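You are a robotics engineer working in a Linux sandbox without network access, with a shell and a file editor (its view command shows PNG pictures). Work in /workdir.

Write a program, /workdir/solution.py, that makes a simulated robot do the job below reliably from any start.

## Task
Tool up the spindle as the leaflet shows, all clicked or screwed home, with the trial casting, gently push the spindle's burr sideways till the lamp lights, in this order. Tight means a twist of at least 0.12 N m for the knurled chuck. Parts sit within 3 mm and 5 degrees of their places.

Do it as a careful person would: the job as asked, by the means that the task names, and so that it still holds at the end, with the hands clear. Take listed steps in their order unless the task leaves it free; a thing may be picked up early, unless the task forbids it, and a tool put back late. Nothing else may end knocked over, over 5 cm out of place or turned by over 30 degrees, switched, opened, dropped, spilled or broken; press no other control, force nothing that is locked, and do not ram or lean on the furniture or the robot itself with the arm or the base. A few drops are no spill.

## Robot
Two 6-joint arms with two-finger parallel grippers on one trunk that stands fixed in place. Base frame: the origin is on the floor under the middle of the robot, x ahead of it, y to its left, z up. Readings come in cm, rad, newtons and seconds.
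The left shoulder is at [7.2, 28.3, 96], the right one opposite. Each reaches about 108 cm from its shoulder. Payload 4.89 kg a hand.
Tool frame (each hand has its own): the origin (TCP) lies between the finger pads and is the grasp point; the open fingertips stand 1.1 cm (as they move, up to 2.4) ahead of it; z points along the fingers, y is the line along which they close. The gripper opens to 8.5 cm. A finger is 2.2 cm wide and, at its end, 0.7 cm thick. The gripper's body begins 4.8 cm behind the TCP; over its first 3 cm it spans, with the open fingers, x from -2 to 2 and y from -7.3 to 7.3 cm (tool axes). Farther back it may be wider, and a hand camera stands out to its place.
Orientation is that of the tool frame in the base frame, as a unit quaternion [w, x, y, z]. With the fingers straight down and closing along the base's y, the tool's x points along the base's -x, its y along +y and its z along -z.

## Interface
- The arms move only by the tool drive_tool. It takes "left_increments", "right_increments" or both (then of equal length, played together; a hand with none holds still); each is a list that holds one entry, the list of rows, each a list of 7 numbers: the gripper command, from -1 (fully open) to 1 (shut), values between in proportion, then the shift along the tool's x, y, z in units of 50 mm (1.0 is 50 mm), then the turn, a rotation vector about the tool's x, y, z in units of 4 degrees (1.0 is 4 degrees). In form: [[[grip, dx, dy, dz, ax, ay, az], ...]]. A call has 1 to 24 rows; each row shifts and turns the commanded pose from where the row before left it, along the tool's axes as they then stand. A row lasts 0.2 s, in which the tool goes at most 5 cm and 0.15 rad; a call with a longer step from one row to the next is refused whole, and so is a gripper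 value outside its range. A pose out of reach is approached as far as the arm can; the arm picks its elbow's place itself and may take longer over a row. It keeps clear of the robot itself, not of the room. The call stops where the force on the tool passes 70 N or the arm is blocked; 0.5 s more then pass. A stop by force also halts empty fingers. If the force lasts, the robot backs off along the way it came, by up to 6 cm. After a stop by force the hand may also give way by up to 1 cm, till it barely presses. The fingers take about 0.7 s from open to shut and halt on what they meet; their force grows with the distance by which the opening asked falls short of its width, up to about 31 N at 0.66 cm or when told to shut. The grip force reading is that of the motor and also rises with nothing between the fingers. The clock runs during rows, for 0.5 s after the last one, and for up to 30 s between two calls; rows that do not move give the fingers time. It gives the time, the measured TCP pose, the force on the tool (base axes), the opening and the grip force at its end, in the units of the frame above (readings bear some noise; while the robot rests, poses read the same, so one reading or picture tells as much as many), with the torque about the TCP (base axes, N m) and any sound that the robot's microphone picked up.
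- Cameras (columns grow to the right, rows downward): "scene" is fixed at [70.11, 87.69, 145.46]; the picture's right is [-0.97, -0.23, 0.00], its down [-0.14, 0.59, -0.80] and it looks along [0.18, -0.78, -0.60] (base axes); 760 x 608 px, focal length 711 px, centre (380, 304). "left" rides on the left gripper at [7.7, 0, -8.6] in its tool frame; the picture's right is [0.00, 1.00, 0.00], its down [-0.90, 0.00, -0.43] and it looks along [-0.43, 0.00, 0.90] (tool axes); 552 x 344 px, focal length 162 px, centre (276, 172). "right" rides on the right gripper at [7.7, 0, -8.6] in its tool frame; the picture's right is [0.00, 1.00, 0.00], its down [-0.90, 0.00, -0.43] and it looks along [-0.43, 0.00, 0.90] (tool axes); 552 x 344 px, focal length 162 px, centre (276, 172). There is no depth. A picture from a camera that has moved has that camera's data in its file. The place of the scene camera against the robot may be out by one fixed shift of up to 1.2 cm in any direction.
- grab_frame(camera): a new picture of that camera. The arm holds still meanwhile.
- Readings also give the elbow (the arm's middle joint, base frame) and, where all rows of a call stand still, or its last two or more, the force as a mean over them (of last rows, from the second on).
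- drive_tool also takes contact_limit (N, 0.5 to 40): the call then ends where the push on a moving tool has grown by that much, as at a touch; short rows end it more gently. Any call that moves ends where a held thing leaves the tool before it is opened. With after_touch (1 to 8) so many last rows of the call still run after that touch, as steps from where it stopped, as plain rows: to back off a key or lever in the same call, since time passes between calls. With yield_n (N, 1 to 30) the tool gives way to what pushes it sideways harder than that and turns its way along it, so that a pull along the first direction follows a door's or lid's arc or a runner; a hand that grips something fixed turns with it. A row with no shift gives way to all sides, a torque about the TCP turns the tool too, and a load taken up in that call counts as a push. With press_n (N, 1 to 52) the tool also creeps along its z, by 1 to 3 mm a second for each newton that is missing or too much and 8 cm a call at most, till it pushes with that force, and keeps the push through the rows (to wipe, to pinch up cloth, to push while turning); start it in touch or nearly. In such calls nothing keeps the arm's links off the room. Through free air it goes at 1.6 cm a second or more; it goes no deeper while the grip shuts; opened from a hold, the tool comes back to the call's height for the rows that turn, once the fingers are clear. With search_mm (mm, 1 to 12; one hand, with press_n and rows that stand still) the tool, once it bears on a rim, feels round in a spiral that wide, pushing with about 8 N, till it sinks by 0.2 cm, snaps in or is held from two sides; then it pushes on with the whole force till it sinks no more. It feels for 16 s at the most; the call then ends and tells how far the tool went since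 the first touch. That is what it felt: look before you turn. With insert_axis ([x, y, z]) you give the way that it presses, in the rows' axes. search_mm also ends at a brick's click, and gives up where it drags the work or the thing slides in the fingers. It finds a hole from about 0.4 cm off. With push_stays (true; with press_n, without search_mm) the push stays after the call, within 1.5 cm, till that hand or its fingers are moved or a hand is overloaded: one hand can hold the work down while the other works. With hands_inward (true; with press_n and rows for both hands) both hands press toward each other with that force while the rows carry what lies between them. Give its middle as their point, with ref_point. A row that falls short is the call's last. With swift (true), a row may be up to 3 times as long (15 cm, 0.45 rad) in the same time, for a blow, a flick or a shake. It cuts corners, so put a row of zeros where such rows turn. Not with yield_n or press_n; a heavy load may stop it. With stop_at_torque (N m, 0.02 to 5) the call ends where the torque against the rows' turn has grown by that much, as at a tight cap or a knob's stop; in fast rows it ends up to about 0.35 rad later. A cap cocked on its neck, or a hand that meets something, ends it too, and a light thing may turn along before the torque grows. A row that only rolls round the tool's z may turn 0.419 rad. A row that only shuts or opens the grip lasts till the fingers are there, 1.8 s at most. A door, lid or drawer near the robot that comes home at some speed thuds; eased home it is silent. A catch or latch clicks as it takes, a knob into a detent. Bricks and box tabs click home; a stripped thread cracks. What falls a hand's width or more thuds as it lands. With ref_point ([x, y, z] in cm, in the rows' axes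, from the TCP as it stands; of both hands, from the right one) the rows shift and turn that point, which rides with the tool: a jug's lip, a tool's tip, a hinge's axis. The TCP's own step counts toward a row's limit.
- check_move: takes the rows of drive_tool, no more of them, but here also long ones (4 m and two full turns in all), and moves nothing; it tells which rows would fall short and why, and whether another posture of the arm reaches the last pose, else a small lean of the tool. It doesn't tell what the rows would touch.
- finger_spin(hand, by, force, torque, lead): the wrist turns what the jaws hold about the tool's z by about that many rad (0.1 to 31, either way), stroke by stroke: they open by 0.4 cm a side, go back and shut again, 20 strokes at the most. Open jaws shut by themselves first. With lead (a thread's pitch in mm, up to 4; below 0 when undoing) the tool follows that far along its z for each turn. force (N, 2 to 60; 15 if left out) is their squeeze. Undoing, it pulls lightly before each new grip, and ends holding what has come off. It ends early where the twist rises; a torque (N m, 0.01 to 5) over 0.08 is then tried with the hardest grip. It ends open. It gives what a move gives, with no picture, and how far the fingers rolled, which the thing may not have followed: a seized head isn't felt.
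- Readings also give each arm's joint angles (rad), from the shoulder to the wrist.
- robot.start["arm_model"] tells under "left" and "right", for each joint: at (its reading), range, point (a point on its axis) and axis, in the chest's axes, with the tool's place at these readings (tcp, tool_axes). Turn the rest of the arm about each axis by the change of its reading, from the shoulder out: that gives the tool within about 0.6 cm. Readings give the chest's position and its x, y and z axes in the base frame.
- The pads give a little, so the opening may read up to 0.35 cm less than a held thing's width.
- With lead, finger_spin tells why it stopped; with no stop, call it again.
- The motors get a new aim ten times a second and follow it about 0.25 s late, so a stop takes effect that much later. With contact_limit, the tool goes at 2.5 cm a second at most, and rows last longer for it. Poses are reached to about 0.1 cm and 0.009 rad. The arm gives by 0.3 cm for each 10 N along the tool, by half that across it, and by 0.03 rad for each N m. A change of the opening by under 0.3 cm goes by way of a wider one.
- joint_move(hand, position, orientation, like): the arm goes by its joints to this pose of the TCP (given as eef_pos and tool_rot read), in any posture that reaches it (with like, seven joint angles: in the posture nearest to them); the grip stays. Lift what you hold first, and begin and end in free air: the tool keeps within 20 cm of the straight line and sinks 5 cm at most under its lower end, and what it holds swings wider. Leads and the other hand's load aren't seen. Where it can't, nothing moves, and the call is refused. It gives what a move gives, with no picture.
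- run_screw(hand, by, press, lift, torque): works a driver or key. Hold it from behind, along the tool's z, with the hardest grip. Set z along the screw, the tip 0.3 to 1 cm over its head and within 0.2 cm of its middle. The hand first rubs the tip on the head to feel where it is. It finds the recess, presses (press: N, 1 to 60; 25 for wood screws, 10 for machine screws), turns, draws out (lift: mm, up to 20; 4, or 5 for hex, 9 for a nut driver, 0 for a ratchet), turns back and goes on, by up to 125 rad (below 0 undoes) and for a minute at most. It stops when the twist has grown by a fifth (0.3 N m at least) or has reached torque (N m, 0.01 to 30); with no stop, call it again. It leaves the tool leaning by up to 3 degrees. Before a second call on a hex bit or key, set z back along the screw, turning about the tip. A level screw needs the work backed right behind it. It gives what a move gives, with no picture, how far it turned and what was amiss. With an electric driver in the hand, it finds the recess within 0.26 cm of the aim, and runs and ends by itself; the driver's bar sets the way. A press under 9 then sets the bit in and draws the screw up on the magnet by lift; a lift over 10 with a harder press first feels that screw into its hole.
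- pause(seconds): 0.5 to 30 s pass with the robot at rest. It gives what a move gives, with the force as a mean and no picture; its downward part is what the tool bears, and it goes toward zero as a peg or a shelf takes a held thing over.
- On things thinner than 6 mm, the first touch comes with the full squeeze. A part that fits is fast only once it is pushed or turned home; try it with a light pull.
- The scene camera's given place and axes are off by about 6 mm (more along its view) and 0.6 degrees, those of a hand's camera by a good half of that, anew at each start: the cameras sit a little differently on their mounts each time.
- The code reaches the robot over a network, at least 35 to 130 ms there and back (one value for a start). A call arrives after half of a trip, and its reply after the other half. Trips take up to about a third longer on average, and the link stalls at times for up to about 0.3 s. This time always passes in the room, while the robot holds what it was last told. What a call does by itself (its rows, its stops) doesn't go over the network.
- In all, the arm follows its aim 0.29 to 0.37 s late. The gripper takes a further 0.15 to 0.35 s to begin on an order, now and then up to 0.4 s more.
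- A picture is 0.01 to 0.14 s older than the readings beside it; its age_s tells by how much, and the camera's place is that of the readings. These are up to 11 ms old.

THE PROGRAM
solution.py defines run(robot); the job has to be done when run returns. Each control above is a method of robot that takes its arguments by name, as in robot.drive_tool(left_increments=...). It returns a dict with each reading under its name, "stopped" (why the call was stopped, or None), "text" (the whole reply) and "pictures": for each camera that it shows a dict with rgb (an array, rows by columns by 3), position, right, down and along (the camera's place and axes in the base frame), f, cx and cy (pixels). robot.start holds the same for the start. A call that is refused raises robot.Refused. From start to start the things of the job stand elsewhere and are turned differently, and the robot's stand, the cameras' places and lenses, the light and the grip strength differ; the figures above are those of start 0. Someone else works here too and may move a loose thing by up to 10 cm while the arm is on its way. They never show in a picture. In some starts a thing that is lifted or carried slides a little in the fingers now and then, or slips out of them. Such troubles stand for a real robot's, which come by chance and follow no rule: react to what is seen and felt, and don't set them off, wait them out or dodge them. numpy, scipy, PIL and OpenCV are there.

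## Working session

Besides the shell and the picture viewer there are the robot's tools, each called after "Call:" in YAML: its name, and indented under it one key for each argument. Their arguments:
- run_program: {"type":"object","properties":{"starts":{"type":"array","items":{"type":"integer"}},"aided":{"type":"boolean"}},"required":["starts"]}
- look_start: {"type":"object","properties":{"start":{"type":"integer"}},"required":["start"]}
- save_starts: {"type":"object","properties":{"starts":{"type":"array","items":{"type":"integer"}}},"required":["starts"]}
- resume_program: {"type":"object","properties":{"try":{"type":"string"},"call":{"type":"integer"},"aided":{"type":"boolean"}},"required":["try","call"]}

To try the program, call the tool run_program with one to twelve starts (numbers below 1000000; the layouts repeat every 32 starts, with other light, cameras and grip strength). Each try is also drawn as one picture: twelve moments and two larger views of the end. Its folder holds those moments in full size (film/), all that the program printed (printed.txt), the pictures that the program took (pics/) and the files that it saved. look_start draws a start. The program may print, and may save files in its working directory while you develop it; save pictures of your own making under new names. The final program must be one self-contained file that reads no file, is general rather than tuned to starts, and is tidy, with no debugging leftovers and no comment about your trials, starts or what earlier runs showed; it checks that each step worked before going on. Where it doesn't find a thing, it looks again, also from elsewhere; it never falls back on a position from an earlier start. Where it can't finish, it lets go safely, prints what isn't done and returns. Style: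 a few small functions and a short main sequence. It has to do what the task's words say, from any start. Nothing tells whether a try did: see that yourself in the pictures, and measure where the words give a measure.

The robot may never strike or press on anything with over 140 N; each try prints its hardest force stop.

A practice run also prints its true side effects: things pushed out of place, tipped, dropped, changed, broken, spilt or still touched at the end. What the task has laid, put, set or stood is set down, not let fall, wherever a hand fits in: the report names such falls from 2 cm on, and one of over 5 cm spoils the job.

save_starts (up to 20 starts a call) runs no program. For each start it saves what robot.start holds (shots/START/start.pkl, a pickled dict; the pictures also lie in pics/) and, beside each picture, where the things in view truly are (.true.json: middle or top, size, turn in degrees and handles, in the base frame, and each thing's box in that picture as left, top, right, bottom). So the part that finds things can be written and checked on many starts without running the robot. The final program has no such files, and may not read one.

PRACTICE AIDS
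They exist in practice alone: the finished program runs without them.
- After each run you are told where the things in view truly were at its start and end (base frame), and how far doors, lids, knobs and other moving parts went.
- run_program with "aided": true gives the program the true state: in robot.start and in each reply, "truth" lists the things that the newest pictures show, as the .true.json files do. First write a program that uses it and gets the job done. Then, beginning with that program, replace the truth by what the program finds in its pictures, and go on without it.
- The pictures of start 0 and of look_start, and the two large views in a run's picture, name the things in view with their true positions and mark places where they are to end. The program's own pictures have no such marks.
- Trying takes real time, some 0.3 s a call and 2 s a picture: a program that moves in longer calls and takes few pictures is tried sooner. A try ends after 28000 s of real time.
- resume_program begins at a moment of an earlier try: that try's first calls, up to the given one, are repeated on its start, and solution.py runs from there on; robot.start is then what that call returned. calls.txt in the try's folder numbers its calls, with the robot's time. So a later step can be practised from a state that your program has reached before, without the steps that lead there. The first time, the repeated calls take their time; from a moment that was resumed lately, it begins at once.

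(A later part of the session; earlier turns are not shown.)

```bash
cd /workdir; cat src/d_find.py src/e_fit.py
```

```text
# ---------------------------------------------------------------- finding things on the bench

CELL = 0.25
MAP = grid([56, -64], [126, 70], CELL)

# How each thing looks from above: a colour feature, the heights and headings to try, the least score, and
# patches (weight, x, y, half length, half width, radius) painted over one another.
Pattern = namedtuple("Pattern", "feature heights headings least patches")
PATTERNS = {
    "spindle": Pattern("pale", [1.2], range(0, 360, 4), 0.4,
                       [(-1, 0, 0, 11, 7, 2), (1, 0, 0, 11, 7, 0), (-2, 0, 0, 0, 0, 3), (-3, 7.3, -1, 2, 1.2, 0)]),
    "casting": Pattern("pale", [1.5], range(0, 360, 4), 0.4,
                       [(-1, 0, 0, 7.5, 4, 2.5), (1, 1.1, 0, 6.4, 4, 1), (1, -6, 3.1, 1.5, 0.9, 1),
                        (-3, -2.55, 2, 2, 0, 0.7), (-3, -2.55, -2, 2, 0, 0.7)]),
    "leaflet": Pattern("cool", [0.2], range(-60, 61, 3), 0.2, [(-1, -10, 0, 3, 24, 0), (1, -4.7, 0, 5, 21, 0)]),
    "boot": Pattern("dark", [1.5], [0], 0.35, [(-1, 0, 0, 0, 0, 4), (0, 0, 0, 0, 0, 2.8), (1, 0, 0, 0, 0, 2.3)]),
    "block": Pattern("pale", [1.8], range(0, 180, 4), 0.3, [(-1, 0, 0, 6.5, 2, 1.5), (1, 0, 0, 6.5, 2, 0)]),
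    "ring": Pattern("rim", [0.7, 2.4], [0], 0.12, [(-1, 0, 0, 0, 0, 4), (1, 0, 0, 0, 0, 3.05), (-1, 0, 0, 0, 0, 2.5)]),
    "chuck": Pattern("dark", [1.3, 2.6], [0], 0.3, [(-1, 0, 0, 0, 0, 2.8), (0, 0, 0, 0, 0, 1.7), (1, 0, 0, 0, 0, 1.2)]),
    "burr": Pattern("dark", [0.8, 1.8, 2.9, 3.95], [0], 0.2,
                    [(-1, 0, 0, 0, 0, 1.6), (0, 0, 0, 0, 0, 1.0), (1, 0, 0, 0, 0, 0.75)]),
}


def blend(views, masks, feature, points):
    """A colour feature at these points, over all views that show them; near and steep views count most."""
    total, weight = 0, 0.05
    for view, mask in zip(views, masks):
        pixels, way = view.project(points), view.given.p - points
        share = sample(mask, pixels) * (25 * way[..., 2] / (way ** 2).sum(axis=-1)) ** 2
        total, weight = total + share * sample(getattr(view, feature), pixels), weight + share
    return total / weight


def bench_area(views):
    """The cells of the map that lie on the bench top."""
    cool = blend(views, [view.free for view in views], "cool", MAP)
    labels, _ = ndimage.label(ndimage.binary_erosion((cool < 0.15) & (cool != 0), iterations=4))
    cells = np.argwhere(labels == np.bincount(labels[labels > 0]).argmax())[:, ::-1].astype(np.int32)
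    return cv2.fillConvexPoly(np.zeros(MAP.shape[:2], np.uint8), cv2.convexHull(cells), 1) > 0


def kernel(patches, heading):
    """A pattern at this heading as a filter for the map."""
    half = np.ceil(max(np.hypot(abs(x) + a, abs(y) + b) + r for _, x, y, a, b, r in patches))
    cells = standing([0, 0, BENCH_TOP], heading).local(grid([-half] * 2, [half + CELL / 2] * 2, CELL))
    weights = np.zeros(cells.shape[:2])
    for weight, *shape in patches:
        weights[distance(np.array([shape + [0, 0]]), cells) == 0] = weight
    return weights / np.where(weights > 0, weights[weights > 0].sum(), -weights[weights < 0].sum())


def spots(name, views, area, known):
    """The few places where the thing's pattern fits best among the pixels that no known thing explains."""
    pattern, masks = PATTERNS[name], [view.free for view in views]
    for other, frame in known.items():
        shows_on_base = (pattern.feature, other) in (("dark", "spindle"), ("dark", "block"), ("rim", "spindle"))
        masks = [view.without(mask, BULK[other][int(shows_on_base):], frame, 1) for view, mask in zip(views, masks)]
    layers = [blend(views, masks, pattern.feature, MAP + height * UP) * area for height in pattern.heights]
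    scores = np.array([np.max([cv2.filter2D(layer, -1, kernel(pattern.patches, heading)) for layer in layers], axis=0)
                       for heading in pattern.headings]) * ndimage.binary_erosion(area, iterations=4)
    found = []
    while scores.max() > pattern.least and len(found) < 4:
        turn, *cell = np.unravel_index(scores.argmax(), scores.shape)
        found.append(standing(MAP[tuple(cell)], pattern.headings[turn]))
        scores[:, np.linalg.norm(MAP - found[-1].p, axis=2) < 2.5] = 0
    return found


# ---------------------------------------------------------------- fitting outlines to edges

def circles(*profile, x=0.0, y=0.0):
    """Points on level circles (radius, height) about (x, y)."""
    return np.vstack([[x, y, height] + radius * level(np.arange(0, 360, 10)) for radius, height in profile])


# Convex solids whose outlines show as a step in a colour feature, between two heights.
Solid = namedtuple("Solid", "points feature low high", defaults=[-1, 99])
SOLIDS = {
    "spindle": [Solid(np.array(list(product((-11, 11), (-7, 7), (0, 1.4)))), "cool", 1.39),
                Solid(circles((3.35, 1.4), (3.35, 2)), "dark", 1, 1.5),
                Solid(circles((2.9, 8.9), (2.9, 9.9)), "green", 9.89),
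                Solid(circles((0.96, 11), (0.96, 17.9)), "dark", 12.5, 17.5)],
    "block": [Solid(np.array(list(product((-6.5, 6.5), (-2, 2), (0, 1.8)))), "cool", 1.79)],
    "casting": [Solid(circles((0.97, 4.6), x=5), "dark")] + [
        Solid(np.vstack([circles((0.66, 1.52), x=x, y=y) for x in (-4.7, -0.41)]), "dark") for y in (-2, 2)],
    "boot": [Solid(circles((2.56, 0), (2.56, 1.4), (1.9, 2)), "dark"), Solid(circles((1.47, 2), (1.47, 3.2)), "dark")],
    "ring": [Solid(circles((2.98, 0.95)), "rim"), Solid(circles((2.55, 0.95)), "bore")],
    "chuck": [Solid(circles((1.19, 0), (1.19, 1.2)), "dark"), Solid(circles((0.92, 1.2), (0.92, 3.12)), "dark"),
              Solid(circles((0.35, 3.15)), "black")],
    "burr": [Solid(circles(*((0.75 * np.sin(a), 3.95 + 0.75 * np.cos(a)) for a in np.linspace(0, np.pi, 13))), "dark"),
             Solid(circles((0.27, 0), (0.27, 3.3)), "dark")],
}
Edges = namedtuple("Edges", "points normals pixels weights")


def outline(view, solid, frame):
    """Evenly spaced points of a solid's outline in its own frame, their pixels and their outward normals."""
    pixels = view.project(frame.at(solid.points)).astype(np.float32)
    ring = cv2.convexHull(pixels, returnPoints=False).ravel()
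    ring = np.r_[ring, ring[0]]
    sides = np.diff(pixels[ring], axis=0)
    way = np.r_[0, np.linalg.norm(sides, axis=1).cumsum()]
    marks = np.linspace(0, way[-1], int(np.clip(way[-1] / 1.5, 12, 160)) + 1)[:-1] + 1e-3
    points = np.column_stack([np.interp(marks, way, column) for column in solid.points[ring].T])
    return points, view.project(frame.at(points)), unit(sides[np.searchsorted(way, marks) - 1])[:, ::-1] * [1, -1]


def edges(view, solids, frame, reach):
    """The outline's points that are in sight, each with the best edge within reach of it in the picture."""
    outlines = [outline(view, solid, frame) for solid in solids]
    steps, found = np.arange(-reach - 1.5, reach + 1.6, 0.5), []
    for solid, (points, pixels, normals) in zip(solids, outlines):
        across = pixels[:, None] + steps[:, None] * normals[:, None]
        fall = -2 * np.gradient(sample(getattr(view, solid.feature), across), axis=1)
        peak = np.argmax((fall * (1 - 0.4 * (steps / steps[-1]) ** 2))[:, 3:-3], axis=1) + 3
        strength = fall[np.arange(len(peak)), peak]
        near = np.maximum(fall - strength[:, None] / 2, 0) * (np.abs(steps - steps[peak, None]) < 1.6)
        offset = (near * steps).sum(axis=1) / (near.sum(axis=1) + 1e-9)
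        shown = sample(view.free, across[:, 3:-3]).min(axis=1) > 0.9
        shown &= (solid.low < points[:, 2]) & (points[:, 2] < solid.high)
        for other, (_, rim, outward) in zip(solids, outlines):
            if other is not solid and other.feature == solid.feature:
                shown &= ((pixels[:, None] - rim) * outward).sum(axis=2).max(axis=1) > 0
        columns = points, normals, pixels + offset[:, None] * normals, np.clip(strength / 0.08, 0, 1)
        found.append([column[shown] for column in columns])
    return Edges(*map(np.concatenate, zip(*found)))


def fit(views, solids, place, leeway, reaches=(6, 3, 2)):
    """The steps, each within about its leeway, for which place(steps) -> (frame, camera mount) puts the outlines
    on the pictures' edges; and the share of the outlines that then lies on an edge."""
    def misses(scaled):
        frame, mount = place(scaled * leeway)
        return np.vstack([(view.project(frame.at(found.points), mount) - found.pixels) * found.normals
                          for view, found in zip(views, seen)]).sum(axis=1)

    def misfit(scaled):
        return np.r_[weights * 0.1 * reach * np.arcsinh(misses(scaled) / (0.1 * reach)), 0.4 * scaled]

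    scaled = np.zeros(len(leeway))
    for reach in reaches:
        seen = [edges(view, solids, place(scaled * leeway)[0], reach) for view in views]
        weights = np.concatenate([found.weights for found in seen])
        scaled = least_squares(misfit, scaled, max_nfev=12).x
    close = np.abs(misses(scaled)) < 0.8
    return scaled * leeway, (weights * close).sum() / (len(close) + 10)


# The height of a thing's middle, and the leans at which it may come to rest when it has fallen.
MIDDLE = {"block": 0, "casting": 0, "boot": 1.2, "ring": 0.55, "chuck": 1.4, "burr": 3.95}
LEANS = {"block": (), "casting": (12,), "boot": (122, 180), "ring": (20,), "chuck": (98, 180), "burr": (50, 83)}
# How far a fit may shift a thing along x, y and z, and turn it about them (rad).
ON_BENCH = np.array([0.5, 0.5, 0, 0, 0, 0.05])
LYING = np.array([0.5, 0.5, 0, 0, 0, 0.3])
PROPPED = np.array([0.5, 0.5, 0.5, 0.3, 0.3, 0.3])
Sighting = namedtuple("Sighting", "share frame")


def refined(name, views, frame, leeway, reaches=(4, 3, 2), axes=np.eye(3)):
    """Fit a thing to the views by shifting its middle along these axes and turning it about them."""
    def place(steps):
        middle, turn = frame.at(MIDDLE[name] * UP), turned(axes @ steps[3:])
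        return Frame(middle + axes @ steps[:3] + turn @ (frame.p - middle), turn @ frame.axes), None

    steps, share = fit(views, SOLIDS[name], place, leeway, reaches)
    return Sighting(share, place(steps)[0])


def shape(name, frame):
    """Points on the thing's outside."""
    pieces = map(corners, BULK[name]) if name in ("casting", "ring") else (solid.points for solid in SOLIDS[name])
    return frame.at(np.vstack(list(pieces)))


def toppled(name, rough):
    """Ways in which the thing may lie or lean on a level face, with its middle over this rough place."""
    for lean, heading in product(LEANS[name], range(0, 360, 20)):
        axes = turned(np.radians(lean) * level(heading)) @ rough.axes
        lowest = shape(name, Frame(0 * UP, axes))[:, 2].min()
        if lean < 180 or heading == 0:
            yield Frame(rough.p - MIDDLE[name] * axes[:, 2] * [1, 1, 0] - lowest * UP, axes)


def locate(name, views, roughs):
    """The best sighting of a thing at any of these rough places, standing or else toppled."""
    def nearest(frame):
        showing = [view for view in views if view.shows(frame.at(MIDDLE[name] * UP))]
        return sorted(showing, key=lambda view: np.linalg.norm(view.given.p - frame.p))[:4]

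    places = [(rough, nearest(rough)) for rough in roughs if nearest(rough)]
    found = [Sighting(0, None)] + [refined(name, near, rough, ON_BENCH) for rough, near in places]
    for rough, near in places:
        if max(share for share, _ in found) < 0.6:
            tried = [refined(name, near, frame, LYING) for frame in toppled(name, rough)]
            for _, best in sorted(tried, key=lambda sighting: -sighting.share)[:3]:
                for leeway, doubt in ((LYING, 0.05), (PROPPED, 0.15)):
                    share, frame = refined(name, near, best, leeway)
                    leaning = frame.axes[2, 2] < 0.97 or name == "casting"
                    if leaning and shape(name, frame)[:, 2].min() > BENCH_TOP - 0.3:
                        found.append(Sighting(share - doubt, frame))
    return max(found, key=lambda sighting: sighting.share)


def calibrate(arm, views, spindle):
    """Find how the arm's camera sits on its mount, and the spindle's frame by this arm's readings."""
    def place(steps):
        return spindle.nudged([steps[6], steps[7], 0, 0, 0, steps[8]]), arm.mount + steps[:6]

    leeway = np.array([0.4] * 3 + [0.01] * 3 + [0.6, 0.6, 0.05])
    for reaches in ((6, 4), (3, 2), (2, 2)):
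        steps, share = fit(views, SOLIDS["spindle"], place, leeway, reaches)
        spindle, arm.mount = place(steps)
    return spindle, share
```

```bash
cd /workdir; cat src/f_bench.py
```

```text
# ---------------------------------------------------------------- moving about the bench

LENS = np.array([7.7, 0, -8.6])
# Points to look at, which between them cover each arm's half of the bench.
SCAN = {"right": [(74, -4), (73, -22), (73, -38), (96, -38), (96, -15)],
        "left": [(96, 10), (96, 32), (75, 34), (74, 16)]}


class Bench:
    """The two arms, and what is known of the things within their reach."""

    def __init__(self, robot):
        self.arms = [Arm(robot, "right"), Arm(robot, "left")]
        self.things, self.places, self.views, self.pinches, self.area = {}, {}, [], [], None
        self.loose, self.screwed, self.last_click = ["boot", "ring", "chuck", "burr", "casting"], 0.0, None
        self.shifts = cycle([0 * UP, *(7 * level(np.arange(0, 1000, 137)))])

    def under(self, point):
        """The point of the bench top or of the spindle's plate that lies under this one."""
        on_plate = (np.abs(self.things["spindle"].local(point)[:2]) < [11, 7]).all()
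        return np.r_[point[:2], BENCH_TOP + 1.4 * on_plate]

    def clearance(self, arm, pose, opening, handled=()):
        """The least gap between the arm and the room; below zero if the pose is out of reach.

        The fingers and their load may touch the handled things, and the fingertips the bench top.
        """
        tool = pose.frame
        elbow, end, inner, outer, _, excess = arm.links(tool)
        if excess > arm.allowed_excess:
            return -1.0
        tips, fingers, body = hand_spheres(opening)
        near = np.vstack([tips, fingers] + ([spheres(BULK[arm.load.name], arm.load.frame)] if arm.load else []))
        hand = np.vstack([near, body])
        centres = np.vstack([tool.at(hand[:, :3]), outer, inner, (inner + end) / 2, np.linspace(end, elbow, 5)])
        radii = np.r_[hand[:, 3], 6.5, 6.5, 6, 7.5, [5.5] * 4]
        gaps = [(centres[:, 2] - radii)[len(tips):] - BENCH_TOP + 0.5]
        for name, frame in self.things.items():
            gaps.append((distance(BULK[name], frame.local(centres)) - radii)[len(near) * (name in handled):])
        return np.concatenate(gaps).min()

    def route(self, arm, start, goal):
        """Poses that lead up and across to above the goal, as low and as straight as is free; None if none do."""
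        heights = np.arange(max(min(start.p[2], goal.p[2]), BENCH_TOP + 10), 117, 3)
        wound = arm.roll_between(start, goal) > 180
        for margin, long_way, pull, height in product((2, 0.8), (wound, not wound), (0, 12, 24), heights):
            high = [pose.at_height(max(height, pose.p[2])) for pose in (start, goal)]
            first, last = arm.above(start, height), arm.above(goal, height)
            near = [pose.shifted(pull * unit((arm.base - pose.p) * [1, 1, 0])) for pose in high]
            near = [pose._replace(tilt=0) if long_way else pose for pose in near]
            across = line(first, near[0]) + line(*near, long_way) + line(near[1], last)
            if all(self.clearance(arm, pose, arm.opening) > margin for pose in across[::-1]):
                return line(start, first) + across
        return None

    def kept_low(self, arm, poses, goal):
        """The same way at a carrying pace: as low over the bench as there is room, and high only at the spindle."""
        low, high = sorted([arm.frame.p[2], goal.p[2]])
        heights = []
        for pose in poses:
            tries = np.arange(high if np.linalg.norm((pose.p - arm.spindle.p)[:2]) < 14 else low, 117)
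            free = (z for z in tries if self.clearance(arm, pose.at_height(z), arm.opening) > 2)
            heights.append(next(free, pose.p[2]))
        poses = [arm.pose, *map(Pose.at_height, poses, ndimage.maximum_filter1d(heights, 3))]
        return [pose for start, end in zip(poses, poses[1:]) for pose in line(start, end, step=2.1)]

    def travel(self, arm, goal):
        """Take the arm to this pose, with the other arm out of the way."""
        for other in self.arms:
            if other is not arm and np.linalg.norm(other.frame.p - other.rest.p) > 3:
                self.move(other, other.rest)
        self.move(arm, goal)

    def move(self, arm, goal):
        """Take the arm to this pose by a free way, going the last stretch with care."""
        poses = self.route(arm, arm.pose, goal)
        if poses is None:
            raise Trouble(f"the {arm.side} arm has no free way")
        if arm.load:
            poses = self.kept_low(arm, poses, goal)
        arm.follow(poses)
        if not arm.stopped and abs(poses[-1].p[2] - goal.p[2]) > 0.5:
            arm.follow(line(arm.pose, poses[-1]) + line(poses[-1], goal), contact_limit=8)
        if arm.stopped or np.linalg.norm(arm.frame.p - goal.p) > 2:
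            raise Trouble(f"the {arm.side} arm did not arrive ({arm.stopped})")

    def viewpoint(self, arm, point, heading, ahead, aside, heights, tilts):
        """The first free pose whose camera has the point so far ahead of it and to its left; None if none is."""
        below = point - ahead * level(heading) - aside * level(heading + 90)
        for height, tilt in product(heights, tilts):
            pose = Pose(np.zeros(3), heading, tilt)
            pose = pose.shifted(below + height * UP - pose.frame.at(LENS))
            if self.clearance(arm, pose, 0) > 3:
                return pose
        return None

    def view_from(self, arm, poses):
        """Take a picture from the first of these poses to which there is a way."""
        for pose in filter(None, poses):
            if self.route(arm, arm.pose, pose):
                self.travel(arm, pose)
                self.views.append(arm.look())
                return


def first_look(bench, shift):
    """Find the big things from high above, looking again from elsewhere while one is missing."""
    for arm in bench.arms[::-1]:
        arm.follow(line(arm.pose, arm.rest))
    for x, aside in ((76, 5), (72, 17), (72, -7)):
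        for arm in bench.arms:
            for y in (-28, -2):
                arm.follow(line(arm.pose, Pose(np.array([x, y * arm.inward + aside + shift[1], 107]), 180, -12)))
                bench.views.append(arm.look())
            arm.follow(line(arm.pose, arm.rest))
        bench.area, bench.things = bench_area(bench.views), {}
        for name in ("spindle", "casting", "leaflet"):
            for frame in spots(name, bench.views, bench.area, bench.things)[:1]:
                bench.things[name] = frame
        if len(bench.things) == 3:
            break
    if "spindle" not in bench.things:
        raise Trouble("the spindle was not found")


def circle_spindle(bench, arm):
    """Look at the spindle from sides as far apart as the arm's reach allows, and calibrate its camera on it."""
    foot = bench.things["spindle"].p
    outward = bearing(foot - arm.base)
    for turn, ahead, aside in ((-35, 8, 3), (-35, 2, -8), (-90, 5, 6), (90, 5, -6), (35, 2, 8), (35, 8, -3)):
        headings = nearest_to(outward + turn)
        poses = (bench.viewpoint(arm, foot, heading, ahead, aside, (31, 35), (35, 45)) for heading in headings)
        bench.view_from(arm, poses)
    spindle, share = calibrate(arm, [view for view in bench.views if view.arm is arm], bench.things["spindle"])
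    if share < 0.35:
        raise Trouble("the spindle does not show clearly")
    arm.spindle = bench.things["spindle"] = spindle


def scan(bench, arm, shift):
    """Look down on the arm's half of the bench, from as near and with as little turning as may be."""
    def cost(pose):
        return arm.roll_between(arm.pose, pose) + 18 * pose.p[2] + 3 * pose.tilt

    for x, y in SCAN[arm.side]:
        point = [x, y, BENCH_TOP] + shift
        poses = [bench.viewpoint(arm, point, heading, 4, 0, (26, 32, 38), (20, 35, 50)) for heading in HEADINGS]
        bench.view_from(arm, sorted(filter(None, poses), key=cost))


def place_things(bench, names):
    """Find these things in the latest views; one that does not show counts as being where it was last seen."""
    known = {name: frame for name, frame in bench.things.items() if name not in names}
    for name in (name for name in PATTERNS if name in names):
        roughs = [spot._replace(p=bench.under(spot.p)) for spot in spots(name, bench.views, bench.area, known)]
        share, frame = locate(name, bench.views, roughs)
        if share > 0.42:
            known[name] = frame
    bench.things.update(known)


def look_around(bench):
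    """Find the loose things, each time from other places; at first, the spindle and the other big things too."""
    bench.views, shift = [], next(bench.shifts)
    at_first = any(arm.spindle is None for arm in bench.arms)
    if at_first:
        first_look(bench, shift)
    distant = len(bench.views)
    for arm in bench.arms:
        if at_first:
            circle_spindle(bench, arm)
        scan(bench, arm, shift)
    del bench.views[:distant]
    place_things(bench, bench.loose + ([] if "block" in bench.things else ["block"]))
```

```bash
cd /workdir; cat src/g_job.py
```

```text
# ---------------------------------------------------------------- picking things up

# How a thing is held: its width there, the heights over its foot of the grip and of the pads' lowest corner, and the
# leans of the hand against its axis, best first. The casting is held by its boss.
BOSS = 5.0
Grip = namedtuple("Grip", "width height floor leans")
GRIPS = {
    "boot": Grip(5.15, 0.7, 0.17, (45, 37, -45, -65, -75)),
    "ring": Grip(5.8, 0.62, 0.17, (45, 37, -45)),
    "chuck": Grip(1.86, 2.3, 1.5, (45, 35, 25, 55, 65, 75, -45, -60, -75, -90)),
    "burr": Grip(1.62, 3.95, 2.35, (10, 0, 20, 45, 60, 75, -20, -45, -60, -75, -90)),
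    "casting": Grip(4.1, 2.9, 1.8, (0, 10, 20, -10, -20, 30)),
}
# Heights of a part's foot on the spindle: free over it, where it first meets it, and where it is put.
OVER = {"boot": 22, "ring": 22, "chuck": 22, "burr": 24}
ENTRY = {"boot": 18.9, "ring": 13.1, "chuck": 18.9, "burr": 21.1}
SEAT = {"boot": 9.9, "ring": 9.9, "chuck": 18.5, "burr": 19.3}
# In the spindle's frame: the middles of the seated chuck's knurl, of the seated burr's ball and of the lamp.
KNURL, BALL, LAMP = 20.6 * UP, 23.3 * UP, np.array([7.4, -0.8, 3.6])
Load = namedtuple("Load", "name frame")
Grasp = namedtuple("Grasp", "heading lean depth slack")


def off_floor(bench, pose, opening):
    """The pose, raised as far as keeps the fingertips off what lies under them."""
    tips = pose.frame.at([[x, 0, finger_reach(opening)] for x in (-1.1, 1.1)])
    return pose.shifted(max(0, *(bench.under(tip)[2] + 0.15 - tip[2] for tip in tips)) * UP)


def grip_pose(bench, name, frame, grasp):
    """The pose that has the thing as deep in the pads as its shape and the bench top allow."""
    grip, axis = GRIPS[name], frame.axes[:, 2]
    tilt = wrap(grasp.lean - np.degrees(np.arctan2(axis @ level(grasp.heading), axis[2])))
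    pose = Pose(frame.at([BOSS * (name == "casting"), 0, grip.height]), grasp.heading, tilt)
    room = grip.height - grip.floor - 2 * abs(axis @ level(grasp.heading + 90))
    slant = np.abs(level(grasp.lean)[:2])
    from_tip, from_side = np.maximum(room * slant, min(1.1, room / slant.sum()))
    inward = [np.sign(grasp.lean) * (1.1 - from_side), 0, min(from_tip, grasp.depth) - finger_reach(grip.width)]
    return off_floor(bench, pose.shifted(pose.frame.axes @ inward), grip.width)


def holding(held, foot, heading):
    """The pose that holds a thing upright with its foot at this point."""
    pose = Pose(foot, heading, np.degrees(np.arctan2(held.axes[0, 2], -held.axes[2, 2])))
    return pose.shifted(-pose.frame.axes @ held.p)


def fitting_heading(bench, arm, load, start):
    """The heading at which the arm, coming from this pose, best puts the part on the spindle; None if there is none."""
    feet = arm.spindle.at(np.outer([SEAT[load.name], OVER[load.name] + 7], UP))
    for heading in nearest_to(start.heading):
        poses = (holding(load.frame, foot, heading + swing) for foot in feet for swing in (-8, 8))
        if all(bench.clearance(arm, pose, 7, ["spindle", *SEAT]) > 1 and arm.roll_between(start, pose) < 200
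               for pose in poses):
            return heading
    return None


def grip_headings(name, frame):
    """The headings from which the jaws close square on the thing."""
    if name == "casting":
        return [bearing(frame.axes[:, 0]) + side for side in (-90, 90)]
    if abs(frame.axes[2, 2]) < 0.97:
        return [bearing(frame.axes[:, 2]) + side for side in (0, 180)]
    return HEADINGS


def room_above(bench, arm, pose, opening, name):
    """The hand's least gap to other things as it comes down on this one."""
    return min(bench.clearance(arm, pose.shifted(lift * UP), opening, [name]) for lift in (0, 3, 6.5))


def free_grasps(bench, name, frame, depth, slack):
    """The arms and grasps that touch nothing else, best first."""
    options = []
    for arm, (rank, lean), heading in product(bench.arms, enumerate(GRIPS[name].leans), grip_headings(name, frame)):
        grasp = Grasp(heading, lean, depth, slack)
        pose = grip_pose(bench, name, frame, grasp)
        gap = room_above(bench, arm, pose, GRIPS[name].width + slack, name)
        if gap > 0.05:
            strain = np.linalg.norm(pose.p - arm.base) / 30 + abs(wrap(heading - bearing(pose.p - arm.base))) / 200
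            options.append((0.3 * rank + 1.5 / min(gap, 2.5) + strain, arm, grasp))
    return [option[1:] for option in sorted(options, key=lambda option: option[0])]


def placing(load, place):
    """The pose that has the load lying at this place."""
    return pose_of(place.carry(load.frame.inverse()))


def best_grasp(bench, name, frame):
    """The best arm and grasp that can both fetch the thing and bring it where it belongs; None if there is none."""
    for depth, slack in ((2, 1.8), (0.7, 1.4), (0.35, 1.0)):
        for arm, grasp in free_grasps(bench, name, frame, depth, slack):
            pose = grip_pose(bench, name, frame, grasp)
            load = Load(name, pose.frame.relative(frame))
            if name == "casting":
                fits = room_above(bench, arm, placing(load, bench.places.get(name, frame)), 5, name) > 0
            else:
                fits = fitting_heading(bench, arm, load, pose) is not None
            if fits and bench.route(arm, arm.pose, pose.shifted(6 * UP)):
                return arm, grasp
    return None


def holds(arm):
    """Whether the load is still in the fingers; where the boot or the ring was, they may have shut on the spindle."""
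    return arm.load is not None and arm.opening > (2.3 if arm.load.name in ("boot", "ring") else 0.3)


def check_grip(arm):
    if abs(arm.opening - GRIPS[arm.load.name].width) > 0.45:
        raise Trouble(f"the {arm.load.name} is not in the fingers as it should be")


def lower(arm, pose):
    """Go to a pose near things, stopping at a touch."""
    arm.follow(line(arm.pose, pose, step=0.5), contact_limit=4)
    if arm.stopped:
        raise Trouble(f"the {arm.side} hand touched something")


def rise(arm, height):
    """Go straight up to this height over the bench."""
    arm.follow(line(arm.pose, arm.above(arm.pose, BENCH_TOP + height), step=2))


def pick(bench, name):
    """Take the thing off the bench, looking at it on the way down, and tell which arm holds it."""
    if name not in bench.things:
        raise Trouble(f"the {name} was not found")
    choice = best_grasp(bench, name, bench.things[name])
    if choice is None:
        if name != "casting":
            rearrange(bench, name)
        raise Trouble(f"no hand can take the {name} as it lies")
    arm, grasp = choice
    bench.travel(arm, grip_pose(bench, name, bench.things[name], grasp).shifted(6 * UP))
    arm.jaws(GRIPS[name].width + grasp.slack)
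    frame = bench.things.pop(name)
    for height in (3, 0.6, 0):
        share, frame = refined(name, [arm.look()], frame, ON_BENCH, (6, 3, 2))
        if share < 0.35:
            raise Trouble(f"the {name} is not where it was")
        grasp = grasp._replace(heading=nearest_to(grasp.heading, grip_headings(name, frame))[0])
        pose = grip_pose(bench, name, frame, grasp).shifted(height * UP)
        if height:
            lower(arm, pose)
    arm.settle(pose)
    if name != "casting" or name not in bench.places:
        bench.places[name] = frame
    arm.jaws(0)
    arm.load = Load(name, arm.frame.relative(frame))
    check_grip(arm)
    arm.follow(line(arm.pose, arm.pose.shifted(4 * UP), step=2.1))
    check_grip(arm)
    inspect_load(arm)
    return arm


def inspect_load(arm):
    """See how the thing sits in the fingers: where it was gripped, unless it has clearly slid."""
    name, views, frame = arm.load.name, [arm.look()], arm.frame.carry(arm.load.frame)
    axes = standing(frame.p, arm.pose.heading).axes
    kept = refined(name, views, frame, np.array([0.1, 0.1, 0, 0.03 * (name == "burr"), 0, 0]), (4, 2, 2), axes)
    slid = refined(name, views, frame, np.array([0.4, 0.1, 0.4, 0.05, 0.15, 0.02]), (10, 6, 3, 2), axes)
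    arm.load = Load(name, arm.frame.relative((slid if slid.share > kept.share + 0.25 else kept).frame))


def creep(arm, force, way=-UP, **how):
    """Press the held thing this way till it clicks or goes no further."""
    before, arm.clicked = -np.inf, False
    while not arm.clicked and arm.frame.p @ way > before + 0.1 and not arm.stopped:
        before = arm.frame.p @ way
        arm.press(force, way, 10, **how)


def let_go(arm):
    arm.load = None
    arm.jaws(arm.opening + 1.8)


def set_down(bench, arm):
    """Put the held thing where it was taken from, and let go once the bench bears it."""
    name, place = arm.load.name, bench.places[arm.load.name]
    lifted = np.linalg.norm(arm.frame.p - placing(arm.load, place).p) > 1
    if lifted:
        bench.travel(arm, placing(arm.load, place).shifted(5 * UP))
    if lifted and holds(arm):
        inspect_load(arm)
        arm.follow(line(arm.pose, placing(arm.load, place).shifted(1.5 * UP), step=0.5), contact_limit=3)
        arm.hold_still()
        for force in (3, 14) if name == "casting" else (2,):
            creep(arm, force)
    if not holds(arm):
        raise Trouble(f"the {name} has left the hand")
    bench.things[name] = place
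    let_go(arm)
    rise(arm, 14)


# ---------------------------------------------------------------- parts that lie badly

def pinch(bench, name, heading, tilt):
    """The pose in which the pads meet a part at its outermost points, its width there, and how askew that is."""
    points = shape(name, bench.things[name])
    across = points @ level(heading + 90)
    ends = np.array([points[side * across > (side * across).max() - 0.05].mean(axis=0) for side in (1, -1)])
    pose, width = Pose(ends.mean(axis=0), heading, tilt), np.ptp(across)
    skew, _, depth = np.abs(pose.frame.local(ends[0]))
    pose = pose.shifted(pose.frame.axes[:, 2] * (depth + 0.65 - finger_reach(width)))
    return off_floor(bench, pose, width), width, skew


def free_pinches(bench, name):
    """The arms, poses and openings for such a pinch that touch nothing else, the best of the untried ones first."""
    options, axis = [], bench.things[name].axes[:, 2]
    for turn, tilt, slack, arm in product(HEADINGS, (0, 20, 40, 55, -20, -35), (1.8, 1.0), bench.arms):
        pose, width, skew = pinch(bench, name, bearing(axis) + turn, tilt)
        if skew < 0.7 and (gap := room_above(bench, arm, pose, width + slack, name)) > 0:
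            tried = sum(np.linalg.norm(pose.p - old.p) < 1.5 and abs(wrap(pose.heading - old.heading)) < 25
                        for old in bench.pinches)
            unsure = 1 / min(gap + 0.2, 1.2) + skew + abs(axis @ pose.frame.axes[:, 1]) - slack
            strain = np.linalg.norm(pose.p - arm.base) + abs(tilt)
            options.append((2 * tried + unsure + strain / 100, arm, pose, width + slack))
    return [option[1:] for option in sorted(options, key=lambda option: option[0])]


def open_spot(bench, arm, name):
    """A point near the part that is clear of other things and of the bench's edge, and well within the arm's reach."""
    def merit(point):
        gap = min(distance(BULK[other], frame.local(point)) for other, frame in bench.things.items() if other != name)
        edge, reach = np.linalg.norm(MAP[~bench.area] - point, axis=1).min(), np.linalg.norm(point - arm.base)
        return min(gap, 7) + min(edge, 14) - max(reach - 82, 0) / 2 - np.linalg.norm(point - here) / 10

    here = bench.things[name].p
    return max((bench.under(here + far * level(way)) for far in (0, 6, 12, 18) for way in HEADINGS), key=merit)


def better_place(bench, arm, load, pose, opening):
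    """Where to lay a pinched part: in the open, off its head and, if may be, turned so that a hand can well take it."""
    def laid(heading, tilt):
        frame = Pose(spot, heading, tilt).frame.carry(load.frame)
        return Frame(frame.p + (spot[2] - shape(load.name, frame)[:, 2].min()) * UP, frame.axes)

    def free(place):
        return room_above(bench, arm, placing(load, place), opening, load.name) > 0.5

    spot = open_spot(bench, arm, load.name)
    tips = (60, -60) if bench.things[load.name].axes[2, 2] < -0.85 else (0,)
    fans = [[laid(heading + swing, pose.tilt + tip) for swing in (0, -15, 15)]
            for heading in nearest_to(pose.heading) for tip in tips]
    for count, fan in product((3, 1, 0), [fan for fan in fans if all(map(free, fan))]):
        if all(best_grasp(bench, load.name, place) for place in fan[:count]):
            return fan[0]
    return None


def rearrange(bench, name):
    """Pinch a part that no hand can take to the spindle as it lies, and give it a better place."""
    for arm, pose, opening in free_pinches(bench, name)[:60]:
        load = Load(name, pose.frame.relative(bench.things[name]))
        place = better_place(bench, arm, load, pose, opening)
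        if place and bench.route(arm, arm.pose, pose.shifted(6 * UP)):
            bench.pinches.append(pose)
            bench.travel(arm, pose.shifted(6 * UP))
            arm.jaws(opening)
            lower(arm, pose.shifted(0.4 * UP))
            arm.settle(pose)
            arm.jaws(0)
            arm.load, bench.places[name] = load, place
            del bench.things[name]
            arm.follow(line(arm.pose, arm.pose.shifted(4 * UP), step=2.1))
            set_down(bench, arm)
            return


# ---------------------------------------------------------------- the steps of the job

def foot_height(arm):
    return arm.frame.carry(arm.load.frame).p[2] - BENCH_TOP


def centre_ring(arm, heading):
    """Feel for the spindle's nose with the held ring's front and back, to learn where the ring sits in the fingers."""
    around, touches = holding(arm.load.frame, arm.spindle.at(15 * UP), heading), []
    lower(arm, around)
    for way in (level(heading), -level(heading)):
        arm.settle(around.shifted(0.9 * way))
        creep(arm, 2, way)
        touches.append(arm.frame.p - around.p)
    ring = arm.frame.carry(arm.load.frame)
    slid = -np.mean(touches, axis=0) @ level(heading) * level(heading)
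    arm.load = Load("ring", arm.frame.relative(Frame(ring.p + slid, ring.axes)))


def touch_down(arm, heading, offset, **how):
    """Let the held part down on the spindle, so far off its axis, and tell how low its foot gets."""
    clear = ENTRY[arm.load.name] + 1.5
    for _ in range(20):
        if foot_height(arm) < clear:
            arm.press(4, UP, 6)
    for height in (clear + 0.4, clear):
        arm.settle(holding(arm.load.frame, arm.spindle.at(height * UP) + offset, heading))
    check_grip(arm)
    if arm.popped:
        raise Trouble("a part has come loose on the spindle")
    creep(arm, 4, **how)
    check_grip(arm)
    return foot_height(arm)


def feel_around(heading):
    """Where to try a part: on the spindle's axis first, then a little to each side."""
    near, far = 0.22 * level(heading + np.arange(0, 360, 60)), 0.45 * level(heading + np.array([0, 180]))
    return [0 * UP, *near, *far, 0 * UP]


def click_home(arm, heading):
    """Let the held part down on the spindle and press it till it clicks."""
    name = arm.load.name
    how, offsets = ({}, feel_around(heading)) if name == "burr" else ({"yield_n": 1.5}, feel_around(heading)[:3])
    if name == "ring":
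        centre_ring(arm, heading)
    for offset in offsets:
        if touch_down(arm, heading, offset, **how) < ENTRY[name] - 0.5:
            for force in (7, 10):
                if not arm.clicked:
                    creep(arm, force, **how)
        if arm.clicked:
            return
    raise Trouble(f"the {name} did not click home")


def seat_on_thread(arm, heading):
    """Feel the rim of the thread with the held chuck, then find where the chuck sinks in below that."""
    rim = touch_down(arm, heading, 0.45 * level(heading + 90))
    for offset in feel_around(heading):
        height = touch_down(arm, heading, offset)
        if height < rim - 0.25:
            return
        rim = max(rim, height)
    raise Trouble("the chuck did not find its thread")


def put_on(bench, name):
    """Take a part to the spindle, seat it and let go."""
    arm = pick(bench, name)
    heading = fitting_heading(bench, arm, arm.load, arm.pose)
    if heading is None:
        raise Trouble(f"the {name} cannot be brought to the spindle as it is held")
    bench.travel(arm, holding(arm.load.frame, arm.spindle.at(OVER[name] * UP), heading))
    check_grip(arm)
    if name == "chuck":
        seat_on_thread(arm, heading)
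    else:
        click_home(arm, heading)
        bench.last_click = arm, arm.load, arm.pose
    let_go(arm)
    rise(arm, 29)
    bench.loose.remove(name)
    bench.things[name] = standing(arm.spindle.at(SEAT[name] * UP))


def press_again(bench):
    """Take hold of the part that clicked last, just as it was let go, and press it home once more."""
    arm, load, pose = bench.last_click
    empty_hands(bench)
    bench.travel(arm, pose.at_height(BENCH_TOP + 29))
    arm.jaws(GRIPS[load.name].width + 1.8)
    lower(arm, pose.shifted(0.5 * UP))
    arm.settle(pose.shifted(0.1 * UP))
    arm.jaws(0)
    there = abs(arm.opening - GRIPS[load.name].width) < 0.45
    if there:
        creep(arm, 10, yield_n=1.5)
        for either in bench.arms:
            either.popped = False
    let_go(arm)
    rise(arm, 29)
    if arm.popped or not there:
        raise Trouble(f"the {load.name} has left its seat")


def screw_on(bench, name):
    """Seat the chuck, take it from above by its knurl and turn it tight."""
    if name in bench.loose:
        put_on(bench, name)
    options = [(arm, Pose(arm.spindle.at(KNURL), heading, 0)) for arm in bench.arms for heading in HEADINGS]
    options = [(arm, pose) for arm, pose in options if bench.clearance(arm, pose.shifted(6 * UP), 4.5) > 1]
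    arm, pose = min(options, key=lambda o: np.linalg.norm(o[1].p - o[0].base) + abs(wrap(o[1].heading - 180)) / 20)
    bench.travel(arm, pose.shifted(6 * UP))
    arm.jaws(4.2)
    arm.settle(pose.shifted(3 * UP))
    arm.settle(pose)
    arm.jaws(0)
    seated = arm.opening > 2.15
    for _ in range(3 * seated):
        reply = arm.call("finger_spin", hand=arm.side, by=20, force=15, torque=0.18, lead=1.25)
        bench.screwed += reply["fingers rolled"]
        if arm.stopped:
            break
    tight = "twist" in str(arm.stopped) and bench.screwed > 12
    arm.jaws(4.2)
    rise(arm, 29)
    if not seated:
        bench.loose.append(name)
        del bench.things[name]
    if not tight:
        raise Trouble("the chuck did not screw home")


def lamp_is_lit(arm):
    """Whether the lamp is both bright and green."""
    view = arm.look()
    pixels = view.project(arm.spindle.at(LAMP + circles(*((r / 10, 0) for r in range(1, 10)))))
    return np.percentile(sample(view.green, pixels) * (sample(view.dark, pixels) < 0.2), 97) > 0.06


def pushing(arm, heading, gap):
    """The pose that has the held casting's long edge this far short of the burr's ball."""
    pose = holding(arm.load.frame, np.zeros(3), heading)
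    boss = pose.frame.carry(arm.load.frame).at([BOSS, 0, 0.6])
    return pose.shifted(arm.spindle.at(BALL) - (5.8 + gap) * level(heading) - boss)


def push_burr(bench, name):
    """Push the burr sideways with the casting's edge, towards the lamp, until that lights."""
    arm = pick(bench, name)
    for heading in nearest_to(bearing(arm.spindle.axes[:, 0])):
        ready = pushing(arm, heading, 5)
        if bench.clearance(arm, ready, 4) > 2.2 and bench.route(arm, arm.pose, ready):
            break
    bench.travel(arm, ready)
    check_grip(arm)
    inspect_load(arm)
    lower(arm, pushing(arm, heading, 0.8))
    for force in (4, 4, 5, 7):
        arm.press(force, level(heading), 12)
        if (lit := lamp_is_lit(arm)) or not holds(arm):
            break
    arm.follow(line(arm.pose, pushing(arm, heading, 5), step=1))
    if not lit:
        raise Trouble("the lamp did not light")


def put_back(bench, name):
    """See that the casting lies where it was taken from."""
    for arm in bench.arms:
        if arm.load:
            return set_down(bench, arm)
    if name in bench.things:
        shift, turn = bench.places[name].relative(bench.things[name])
        if np.linalg.norm(shift) < 2.5 and turn[0, 0] > 0.96 and turn[2, 2] > 0.995:
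            return None
    return set_down(bench, pick(bench, name))


def empty_hands(bench):
    """Put down whatever is held, and lift the hands clear."""
    for arm in bench.arms:
        arm.hold_still()
        if holds(arm):
            set_down(bench, arm)
        elif arm.load:
            let_go(arm)
        rise(arm, 29)
        arm.jaws(0)


def insist(bench, step, name):
    """Do a step; after any trouble, empty the hands, look around and begin it anew."""
    for attempt in range(ATTEMPTS):
        try:
            if attempt:
                empty_hands(bench)
            if attempt or not bench.things:
                look_around(bench)
            if bench.last_click and any(arm.popped for arm in bench.arms):
                press_again(bench)
            return step(bench, name)
        except Trouble:
            if attempt == ATTEMPTS - 1:
                raise


def run(robot):
    """Do the steps in the leaflet's order, then take the hands clear."""
    bench = Bench(robot)
    to_do = [("click the boot home", put_on, "boot"),
             ("click the ring home", put_on, "ring"),
             ("screw the chuck tight", screw_on, "chuck"),
             ("click the burr home", put_on, "burr"),
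             ("push the burr till the lamp lights", push_burr, "casting"),
             ("put the casting back", put_back, "casting")]
    try:
        while to_do:
            insist(bench, *to_do[0][1:])
            del to_do[0]
    except Trouble as trouble:
        print(f"Not done, because {trouble}: {', '.join(words for words, *_ in to_do)}.")
    with suppress(Trouble):
        empty_hands(bench)
        for arm in bench.arms:
            bench.move(arm, arm.rest)
```

```bash
cd /workdir; cat dev/t38.py; cat dev/plain.py; cat dev/x18.py; cat dev/log.py; nproc; df -h . | tail -1
```

```text
from plain import *
S=lib('abcdefg'); ims=[]
for run,p in(('061_start12',[86.3,0.5,75.9]),('061_start3',[87,-5,76])):
    b,views,nums=rebuild(S,run); print('first',b.things['ring'].p)
    for g in range(4):
        vs=views(nums[-9*(g+1):][:9]); known={n:f for n,f in b.things.items() if n in('spindle','casting','leaflet','boot','block')}
        r=[s._replace(p=b.under(s.p)) for s in S.spots('ring',vs,b.area,known)]; s=S.locate('ring',vs,r); print([x.p for x in r],round(s.share,2),s.frame and (s.frame.at(0.55*S.UP)-p,s.frame.axes[:,2]))
    vs=[v for v in views(nums[-18:]) if v.shows(np.array(p))]; vs.sort(key=lambda v:np.linalg.norm(v.given.p-p))
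    for v in vs[:6]:
        c=v.project(np.array(p)); z=2; M=np.array([[z,0,-(c[0]-74)*z],[0,z,-(c[1]-60)*z]],float)
        ims.append(cv2.warpAffine(np.dstack([np.clip(v.rim*170+30,0,255).astype('u1')]*3),M,(296,240),flags=cv2.INTER_CUBIC))
sheet(ims,6)
"offline state of a run without the hook: calibrated arms, known things, and views by picture number"
from off import *
np.set_printoptions(precision=2,suppress=True,linewidth=200)
def rebuild(S,run):
    files=[f for f in sorted(glob.glob(f'/workdir/runs/{run}/pics/*.png')) if not f.split('/')[-1].startswith('000')]
    vs,arms=views_of(S,files[:25]); area=S.bench_area(vs[:4]); known={}
    for n in('spindle','casting','leaflet'): known[n]=S.spots(n,vs[:4],area,known)[0]
    for side,own in(('right',vs[:2]+vs[4:10]),('left',vs[2:4]+vs[15:21])):
        arms[side].spindle=known['spindle']=S.calibrate(arms[side],own,known['spindle'])[0]
    b=S.Bench(arms['left'].robot); b.arms=[arms['right'],arms['left']]; b.area=area; b.things=known; b.views=vs[4:]
    S.place_things(b,b.loose+['block'])
    num={int(f.split('/')[-1][:3]):f for f in files}
    return b,(lambda ns,opening=0:views_of(S,[num[n] for n in ns],opening,arms)[0]),sorted(num)
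def _run(robot):
    bench = Bench(robot); rng = np.random.default_rng(int(abs(robot.start['pictures']['left']['rgb'].astype(int).sum())) + SEED)
    look_around(bench); sp = bench.things['spindle']; rounds = [0]; home = dict(bench.things)
    def dropper(bench, name):
        rounds[0] += 1
        arm = pick(bench, name); print('Done pick', name, 'after rounds', rounds[0], 'lean', round(holding(arm.load.frame, 0 * UP, 0).tilt)); rounds[0] = 0
        if not todo.pop(): return set_down(bench, arm)
        for _ in range(3000):
            p = bench.under(sp.at([rng.uniform(-6, 13), rng.uniform(-5, 9.5), 0]))
            pose = Pose(p, arm.pose.heading + rng.uniform(-90, 90), rng.uniform(-40, 60)); f = pose.frame.carry(arm.load.frame)
            if name != 'ring' and f.axes[2, 2] > 0.75: continue
            pose = pose.shifted((p[2] + rng.uniform(0.3, 1.6) - shape(name, f)[:, 2].min()) * UP)
            if 0.1 < min(bench.clearance(arm, pose.shifted(z * UP), arm.opening + 0.8) for z in (0, 3, 6)) < 0.9 and bench.route(arm, arm.pose, pose): break
        bench.travel(arm, pose); arm.load = None; arm.jaws(arm.opening + 0.8); arm.hold_still(5); rise(arm, 29); arm.jaws(0); look_around(bench)
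        t = _ALL[_N[name]]; print('Done drop at', sp.local(np.array(t['centre'])).round(), t.get('tilt'))
    for name, n in (('chuck', 2), ('burr', 2), ('ring', 1)):
        todo = [0] + [1] * n
        try:
            while todo: insist(bench, dropper, name)
        except Trouble as e: print('Not done', name, e); rounds[0] = 0
        empty_hands(bench)
def _trouble2(self, *a):
    Exception.__init__(self, *a)
    if 'no hand can' not in a[0]: print('TROUBLE', str(a[0])[:70])
Trouble.__init__ = _trouble2
SEED, ATTEMPTS = 1, 4


# ======== development logging
import time as _time, traceback as _tb
import builtins as _b, pickle as _pk
_F = open('log.txt', 'w'); _LOOKS = []
def print(*a, **k):
    _b.print(*a, file=_F, flush=True)
    if str(a[0]).startswith(('TROUBLE', 'Not', 'Done', 'Trace')): _b.print(f'#{_C[0]}', *a)
np.set_printoptions(precision=2, suppress=True, linewidth=220)
_N = dict(boot='rubber boot', ring='clamp ring', chuck='knurled chuck', burr='round burr', casting='trial casting', spindle='test spindle')
_H = dict(boot=1.6, ring=0.55, chuck=1.58, burr=2.37, casting=2.3, spindle=5.45)
_T, _C = {}, [0]
def _err(name, frame):
    t = _T.get(_N.get(name))
    if t is None or frame is None: return 'no truth'
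    return f"err {frame.at(_H[name] * UP) - t['centre']} tilt est {np.degrees(np.arccos(np.clip(frame.axes[2, 2], -1, 1))):.1f} true {t.get('tilt')}"
_plain_call = Arm.call
def _trouble(self, *a): Exception.__init__(self, *a); print('TROUBLE', str(a[0])[:110])
Trouble.__init__ = _trouble
def _call(self, control, **arguments):
    r = _plain_call(self, control, **arguments); _C[0] += 1; self.force = np.array(r[self.side + '_ft_force'])
    extra = [l for l in r['text'].split('\n') if not l.startswith(("left_", "right_", "chest", "t:", "right joints", "left joints"))]
    how = ' '.join(f'{k[:5]}={v}' for k, v in arguments.items() if k in ('press_n', 'yield_n', 'search_mm', 'contact_limit', 'by', 'torque'))
    if self.load or extra or how:
        n = len(arguments.get(self.side + '_increments', [[]])[0])
        foot = '' if not self.load else f"foot {self.frame.carry(self.load.frame).p - self.spindle.p}"
        print(f"  #{_C[0]} t{r['t']:.1f} {self.side[0]} {control[:5]}{n} {how or ''} p{self.frame.p} h{self.pose.heading:.0f} t{self.pose.tilt:.0f} F{self.force} w{self.opening} {foot}", ' / '.join(extra))
    return r
def _look(self):
    r = self.robot.grab_frame(camera=self.side); _C[0] += 1
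    _T.clear(); _T.update({t['name']: t for t in r.get('truth') or []})
    _ALL.update(_T)
    if self.load:
        t = _T.get(_N[self.load.name])
        if t: print(f"  #{_C[0]} look: held {self.load.name} true-spindle {np.array(t['centre']) - _S[0] if _S[0] is not None else ''} tilt {t.get('tilt')} in tool {self.frame.local(np.array(t['centre']))}")
    elif self.spindle is not None and np.linalg.norm((self.frame.p - self.spindle.p)[:2]) < 4:
        print(f"  #{_C[0]} look:", [(k, t['centre'], t.get('tilt')) for k, t in _T.items() if np.linalg.norm((np.array(t['centre']) - self.spindle.p)[:2]) < 3 and 'gimbal' not in k], [t['now'] for t in _T.values() if 'now' in t])
    if 'test spindle' in _T: _S[0] = np.array(_T['test spindle']['centre']) * [1, 1, 0] + 74 * UP
    pic = r["pictures"][self.side]
    _LOOKS.append(dict(call=_C[0], side=self.side, frame=tuple(self.frame), opening=self.opening, mount=self.mount.copy(), colour=self.bench_colour,
                       load=self.load and (self.load.name, tuple(self.load.frame)), spindle=self.spindle and tuple(self.spindle), truth=dict(_T),
                       position=list(pic['position']), by=_tb.extract_stack()[-2].name))
    return View(self, pic)
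_S, _ALL = [None], {}
Arm.call, Arm.look = _call, _look
def _wrap(fname, after):
    f = globals()[fname]
    def g(*a, **k):
        r = f(*a, **k); after(r, *a, **k); return r
    globals()[fname] = g
_wrap('refined', lambda r, name, views, *a, **k: len(views) == 1 and _tb.extract_stack()[-3].name in ('pick', 'inspect_load') and print(f"  #{_C[0]} fit {name} share {r.share:.2f}", _err(name, r.frame)))
_wrap('calibrate', lambda r, arm, *a: print('calib', arm.side, round(r[1], 2), r[0].p - (_S[0] if _S[0] is not None else 0), arm.mount * [1, 1, 1, 57, 57, 57]))
_wrap('locate', lambda r, name, *a: print('locate', name, round(r.share, 2), r.frame and r.frame.p, r.frame and r.frame.axes[:, 2], 'true', _ALL.get(_N.get(name), {}).get('centre'), _ALL.get(_N.get(name), {}).get('tilt')))
_wrap('best_grasp', lambda r, bench, name, f: r and print(f'#{_C[0]} grasp', name, r[0].side, round(r[1].heading), r[1].lean, r[1].depth))
_wrap('better_place', lambda r, bench, arm, load, pose, op: print(f'#{_C[0]} pinch', arm.side, round(wrap(pose.heading - bearing(bench.things[load.name].axes[:, 2]))), pose.tilt, round(op, 1), r and r.p))
_wrap('rise', lambda r, arm, h: _tb.extract_stack()[-3].name in ('put_on', 'screw_on') and arm.look())
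_wrap('check_grip', lambda r, arm: _tb.extract_stack()[-3].name == 'put_on' and arm.look())
_run = run
def run(robot):
    try: _run(robot)
    except Exception: print(_tb.format_exc())
    _pk.dump(_LOOKS, open('looks.pkl', 'wb'))
2
/dev/vda        252G  2.2G   79G   3% /
```

```bash
cd /workdir; grep -h -B1 "is not where it was" runs/0[3-6]*/log.txt | grep " fit " | cut -c1-150 | head -60; ls runs/057_start144 runs/057_start144/pics | head -80
```

```text
  #66 fit boot share 0.04 err [ 0.01 -6.64  0.  ] tilt est 0.0 true 0
  #94 fit ring share 0.03 err [2.89 7.05 0.05] tilt est 0.0 true 0
  #65 fit boot share 0.01 err [ 1.44 -9.59  0.  ] tilt est 0.0 true 0
  #210 fit casting share 0.06 err [-7.83  4.88  0.  ] tilt est 0.0 true 0
  #66 fit boot share 0.09 err [-1.21 -8.35  0.  ] tilt est 0.0 true 0
  #94 fit ring share 0.05 err [-3.5  -6.56  0.05] tilt est 0.0 true 0
  #66 fit boot share 0.01 err [-9.03  2.45  0.  ] tilt est 0.0 true 0
  #63 fit casting share 0.04 err [-8.37  4.75  0.  ] tilt est 0.0 true 0
  #136 fit casting share 0.06 err [-8.81 -4.68  0.  ] tilt est 0.0 true 0
  #64 fit boot share 0.01 err [-1.75  5.95  0.  ] tilt est 0.0 true 0
  #65 fit boot share 0.06 err [-7.7   3.47  0.  ] tilt est 0.0 true 0
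  #65 fit boot share 0.05 err [-7.29  2.4   0.  ] tilt est 0.0 true 0
  #111 fit boot share 0.04 err [ 9.32 -0.81  0.  ] tilt est 0.0 true 0
  #64 fit boot share 0.03 err [ 7.67 -1.01  0.  ] tilt est 0.0 true 0
  #106 fit chuck share 0.01 err [ 3.57 -9.83 -0.07] tilt est 98.0 true 98
  #66 fit chuck share 0.05 err [-5.    7.73 -0.02] tilt est 0.0 true 0
  #143 fit chuck share 0.32 err [-0.12  0.   -0.07] tilt est 98.0 true 98
  #178 fit chuck share 0.30 err [-0.1  -0.03 -0.07] tilt est 98.0 true 98
  #260 fit chuck share 0.32 err [-0.05  0.02  0.03] tilt est 98.0 true 97
runs/057_start144:
calls.txt
film
film.png
pics
printed.txt
solution.py

runs/057_start144/pics:
000_left.json
000_left.png
000_right.json
000_right.png
000_scene.json
000_scene.png
005_right.json
005_right.png
007_right.json
007_right.png
011_left.json
011_left.png
013_left.json
013_left.png
019_right.json
019_right.png
021_right.json
021_right.png
024_right.json
024_right.png
028_right.json
028_right.png
031_right.json
031_right.png
033_right.json
033_right.png
035_right.json
035_right.png
038_right.json
038_right.png
040_right.json
040_right.png
042_right.json
042_right.png
045_right.json
045_right.png
049_left.json
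049_left.png
051_left.json
051_left.png
053_left.json
053_left.png
057_left.json
057_left.png
060_left.json
060_left.png
062_left.json
062_left.png
065_left.json
065_left.png
067_left.json
067_left.png
070_left.json
070_left.png
072_left.json
072_left.png
081_right.json
081_right.png
083_right.json
083_right.png
086_right.json
086_right.png
090_right.json
090_right.png
113_right.json
113_right.png
115_right.json
115_right.png
117_right.json
117_right.png
121_right.json
```

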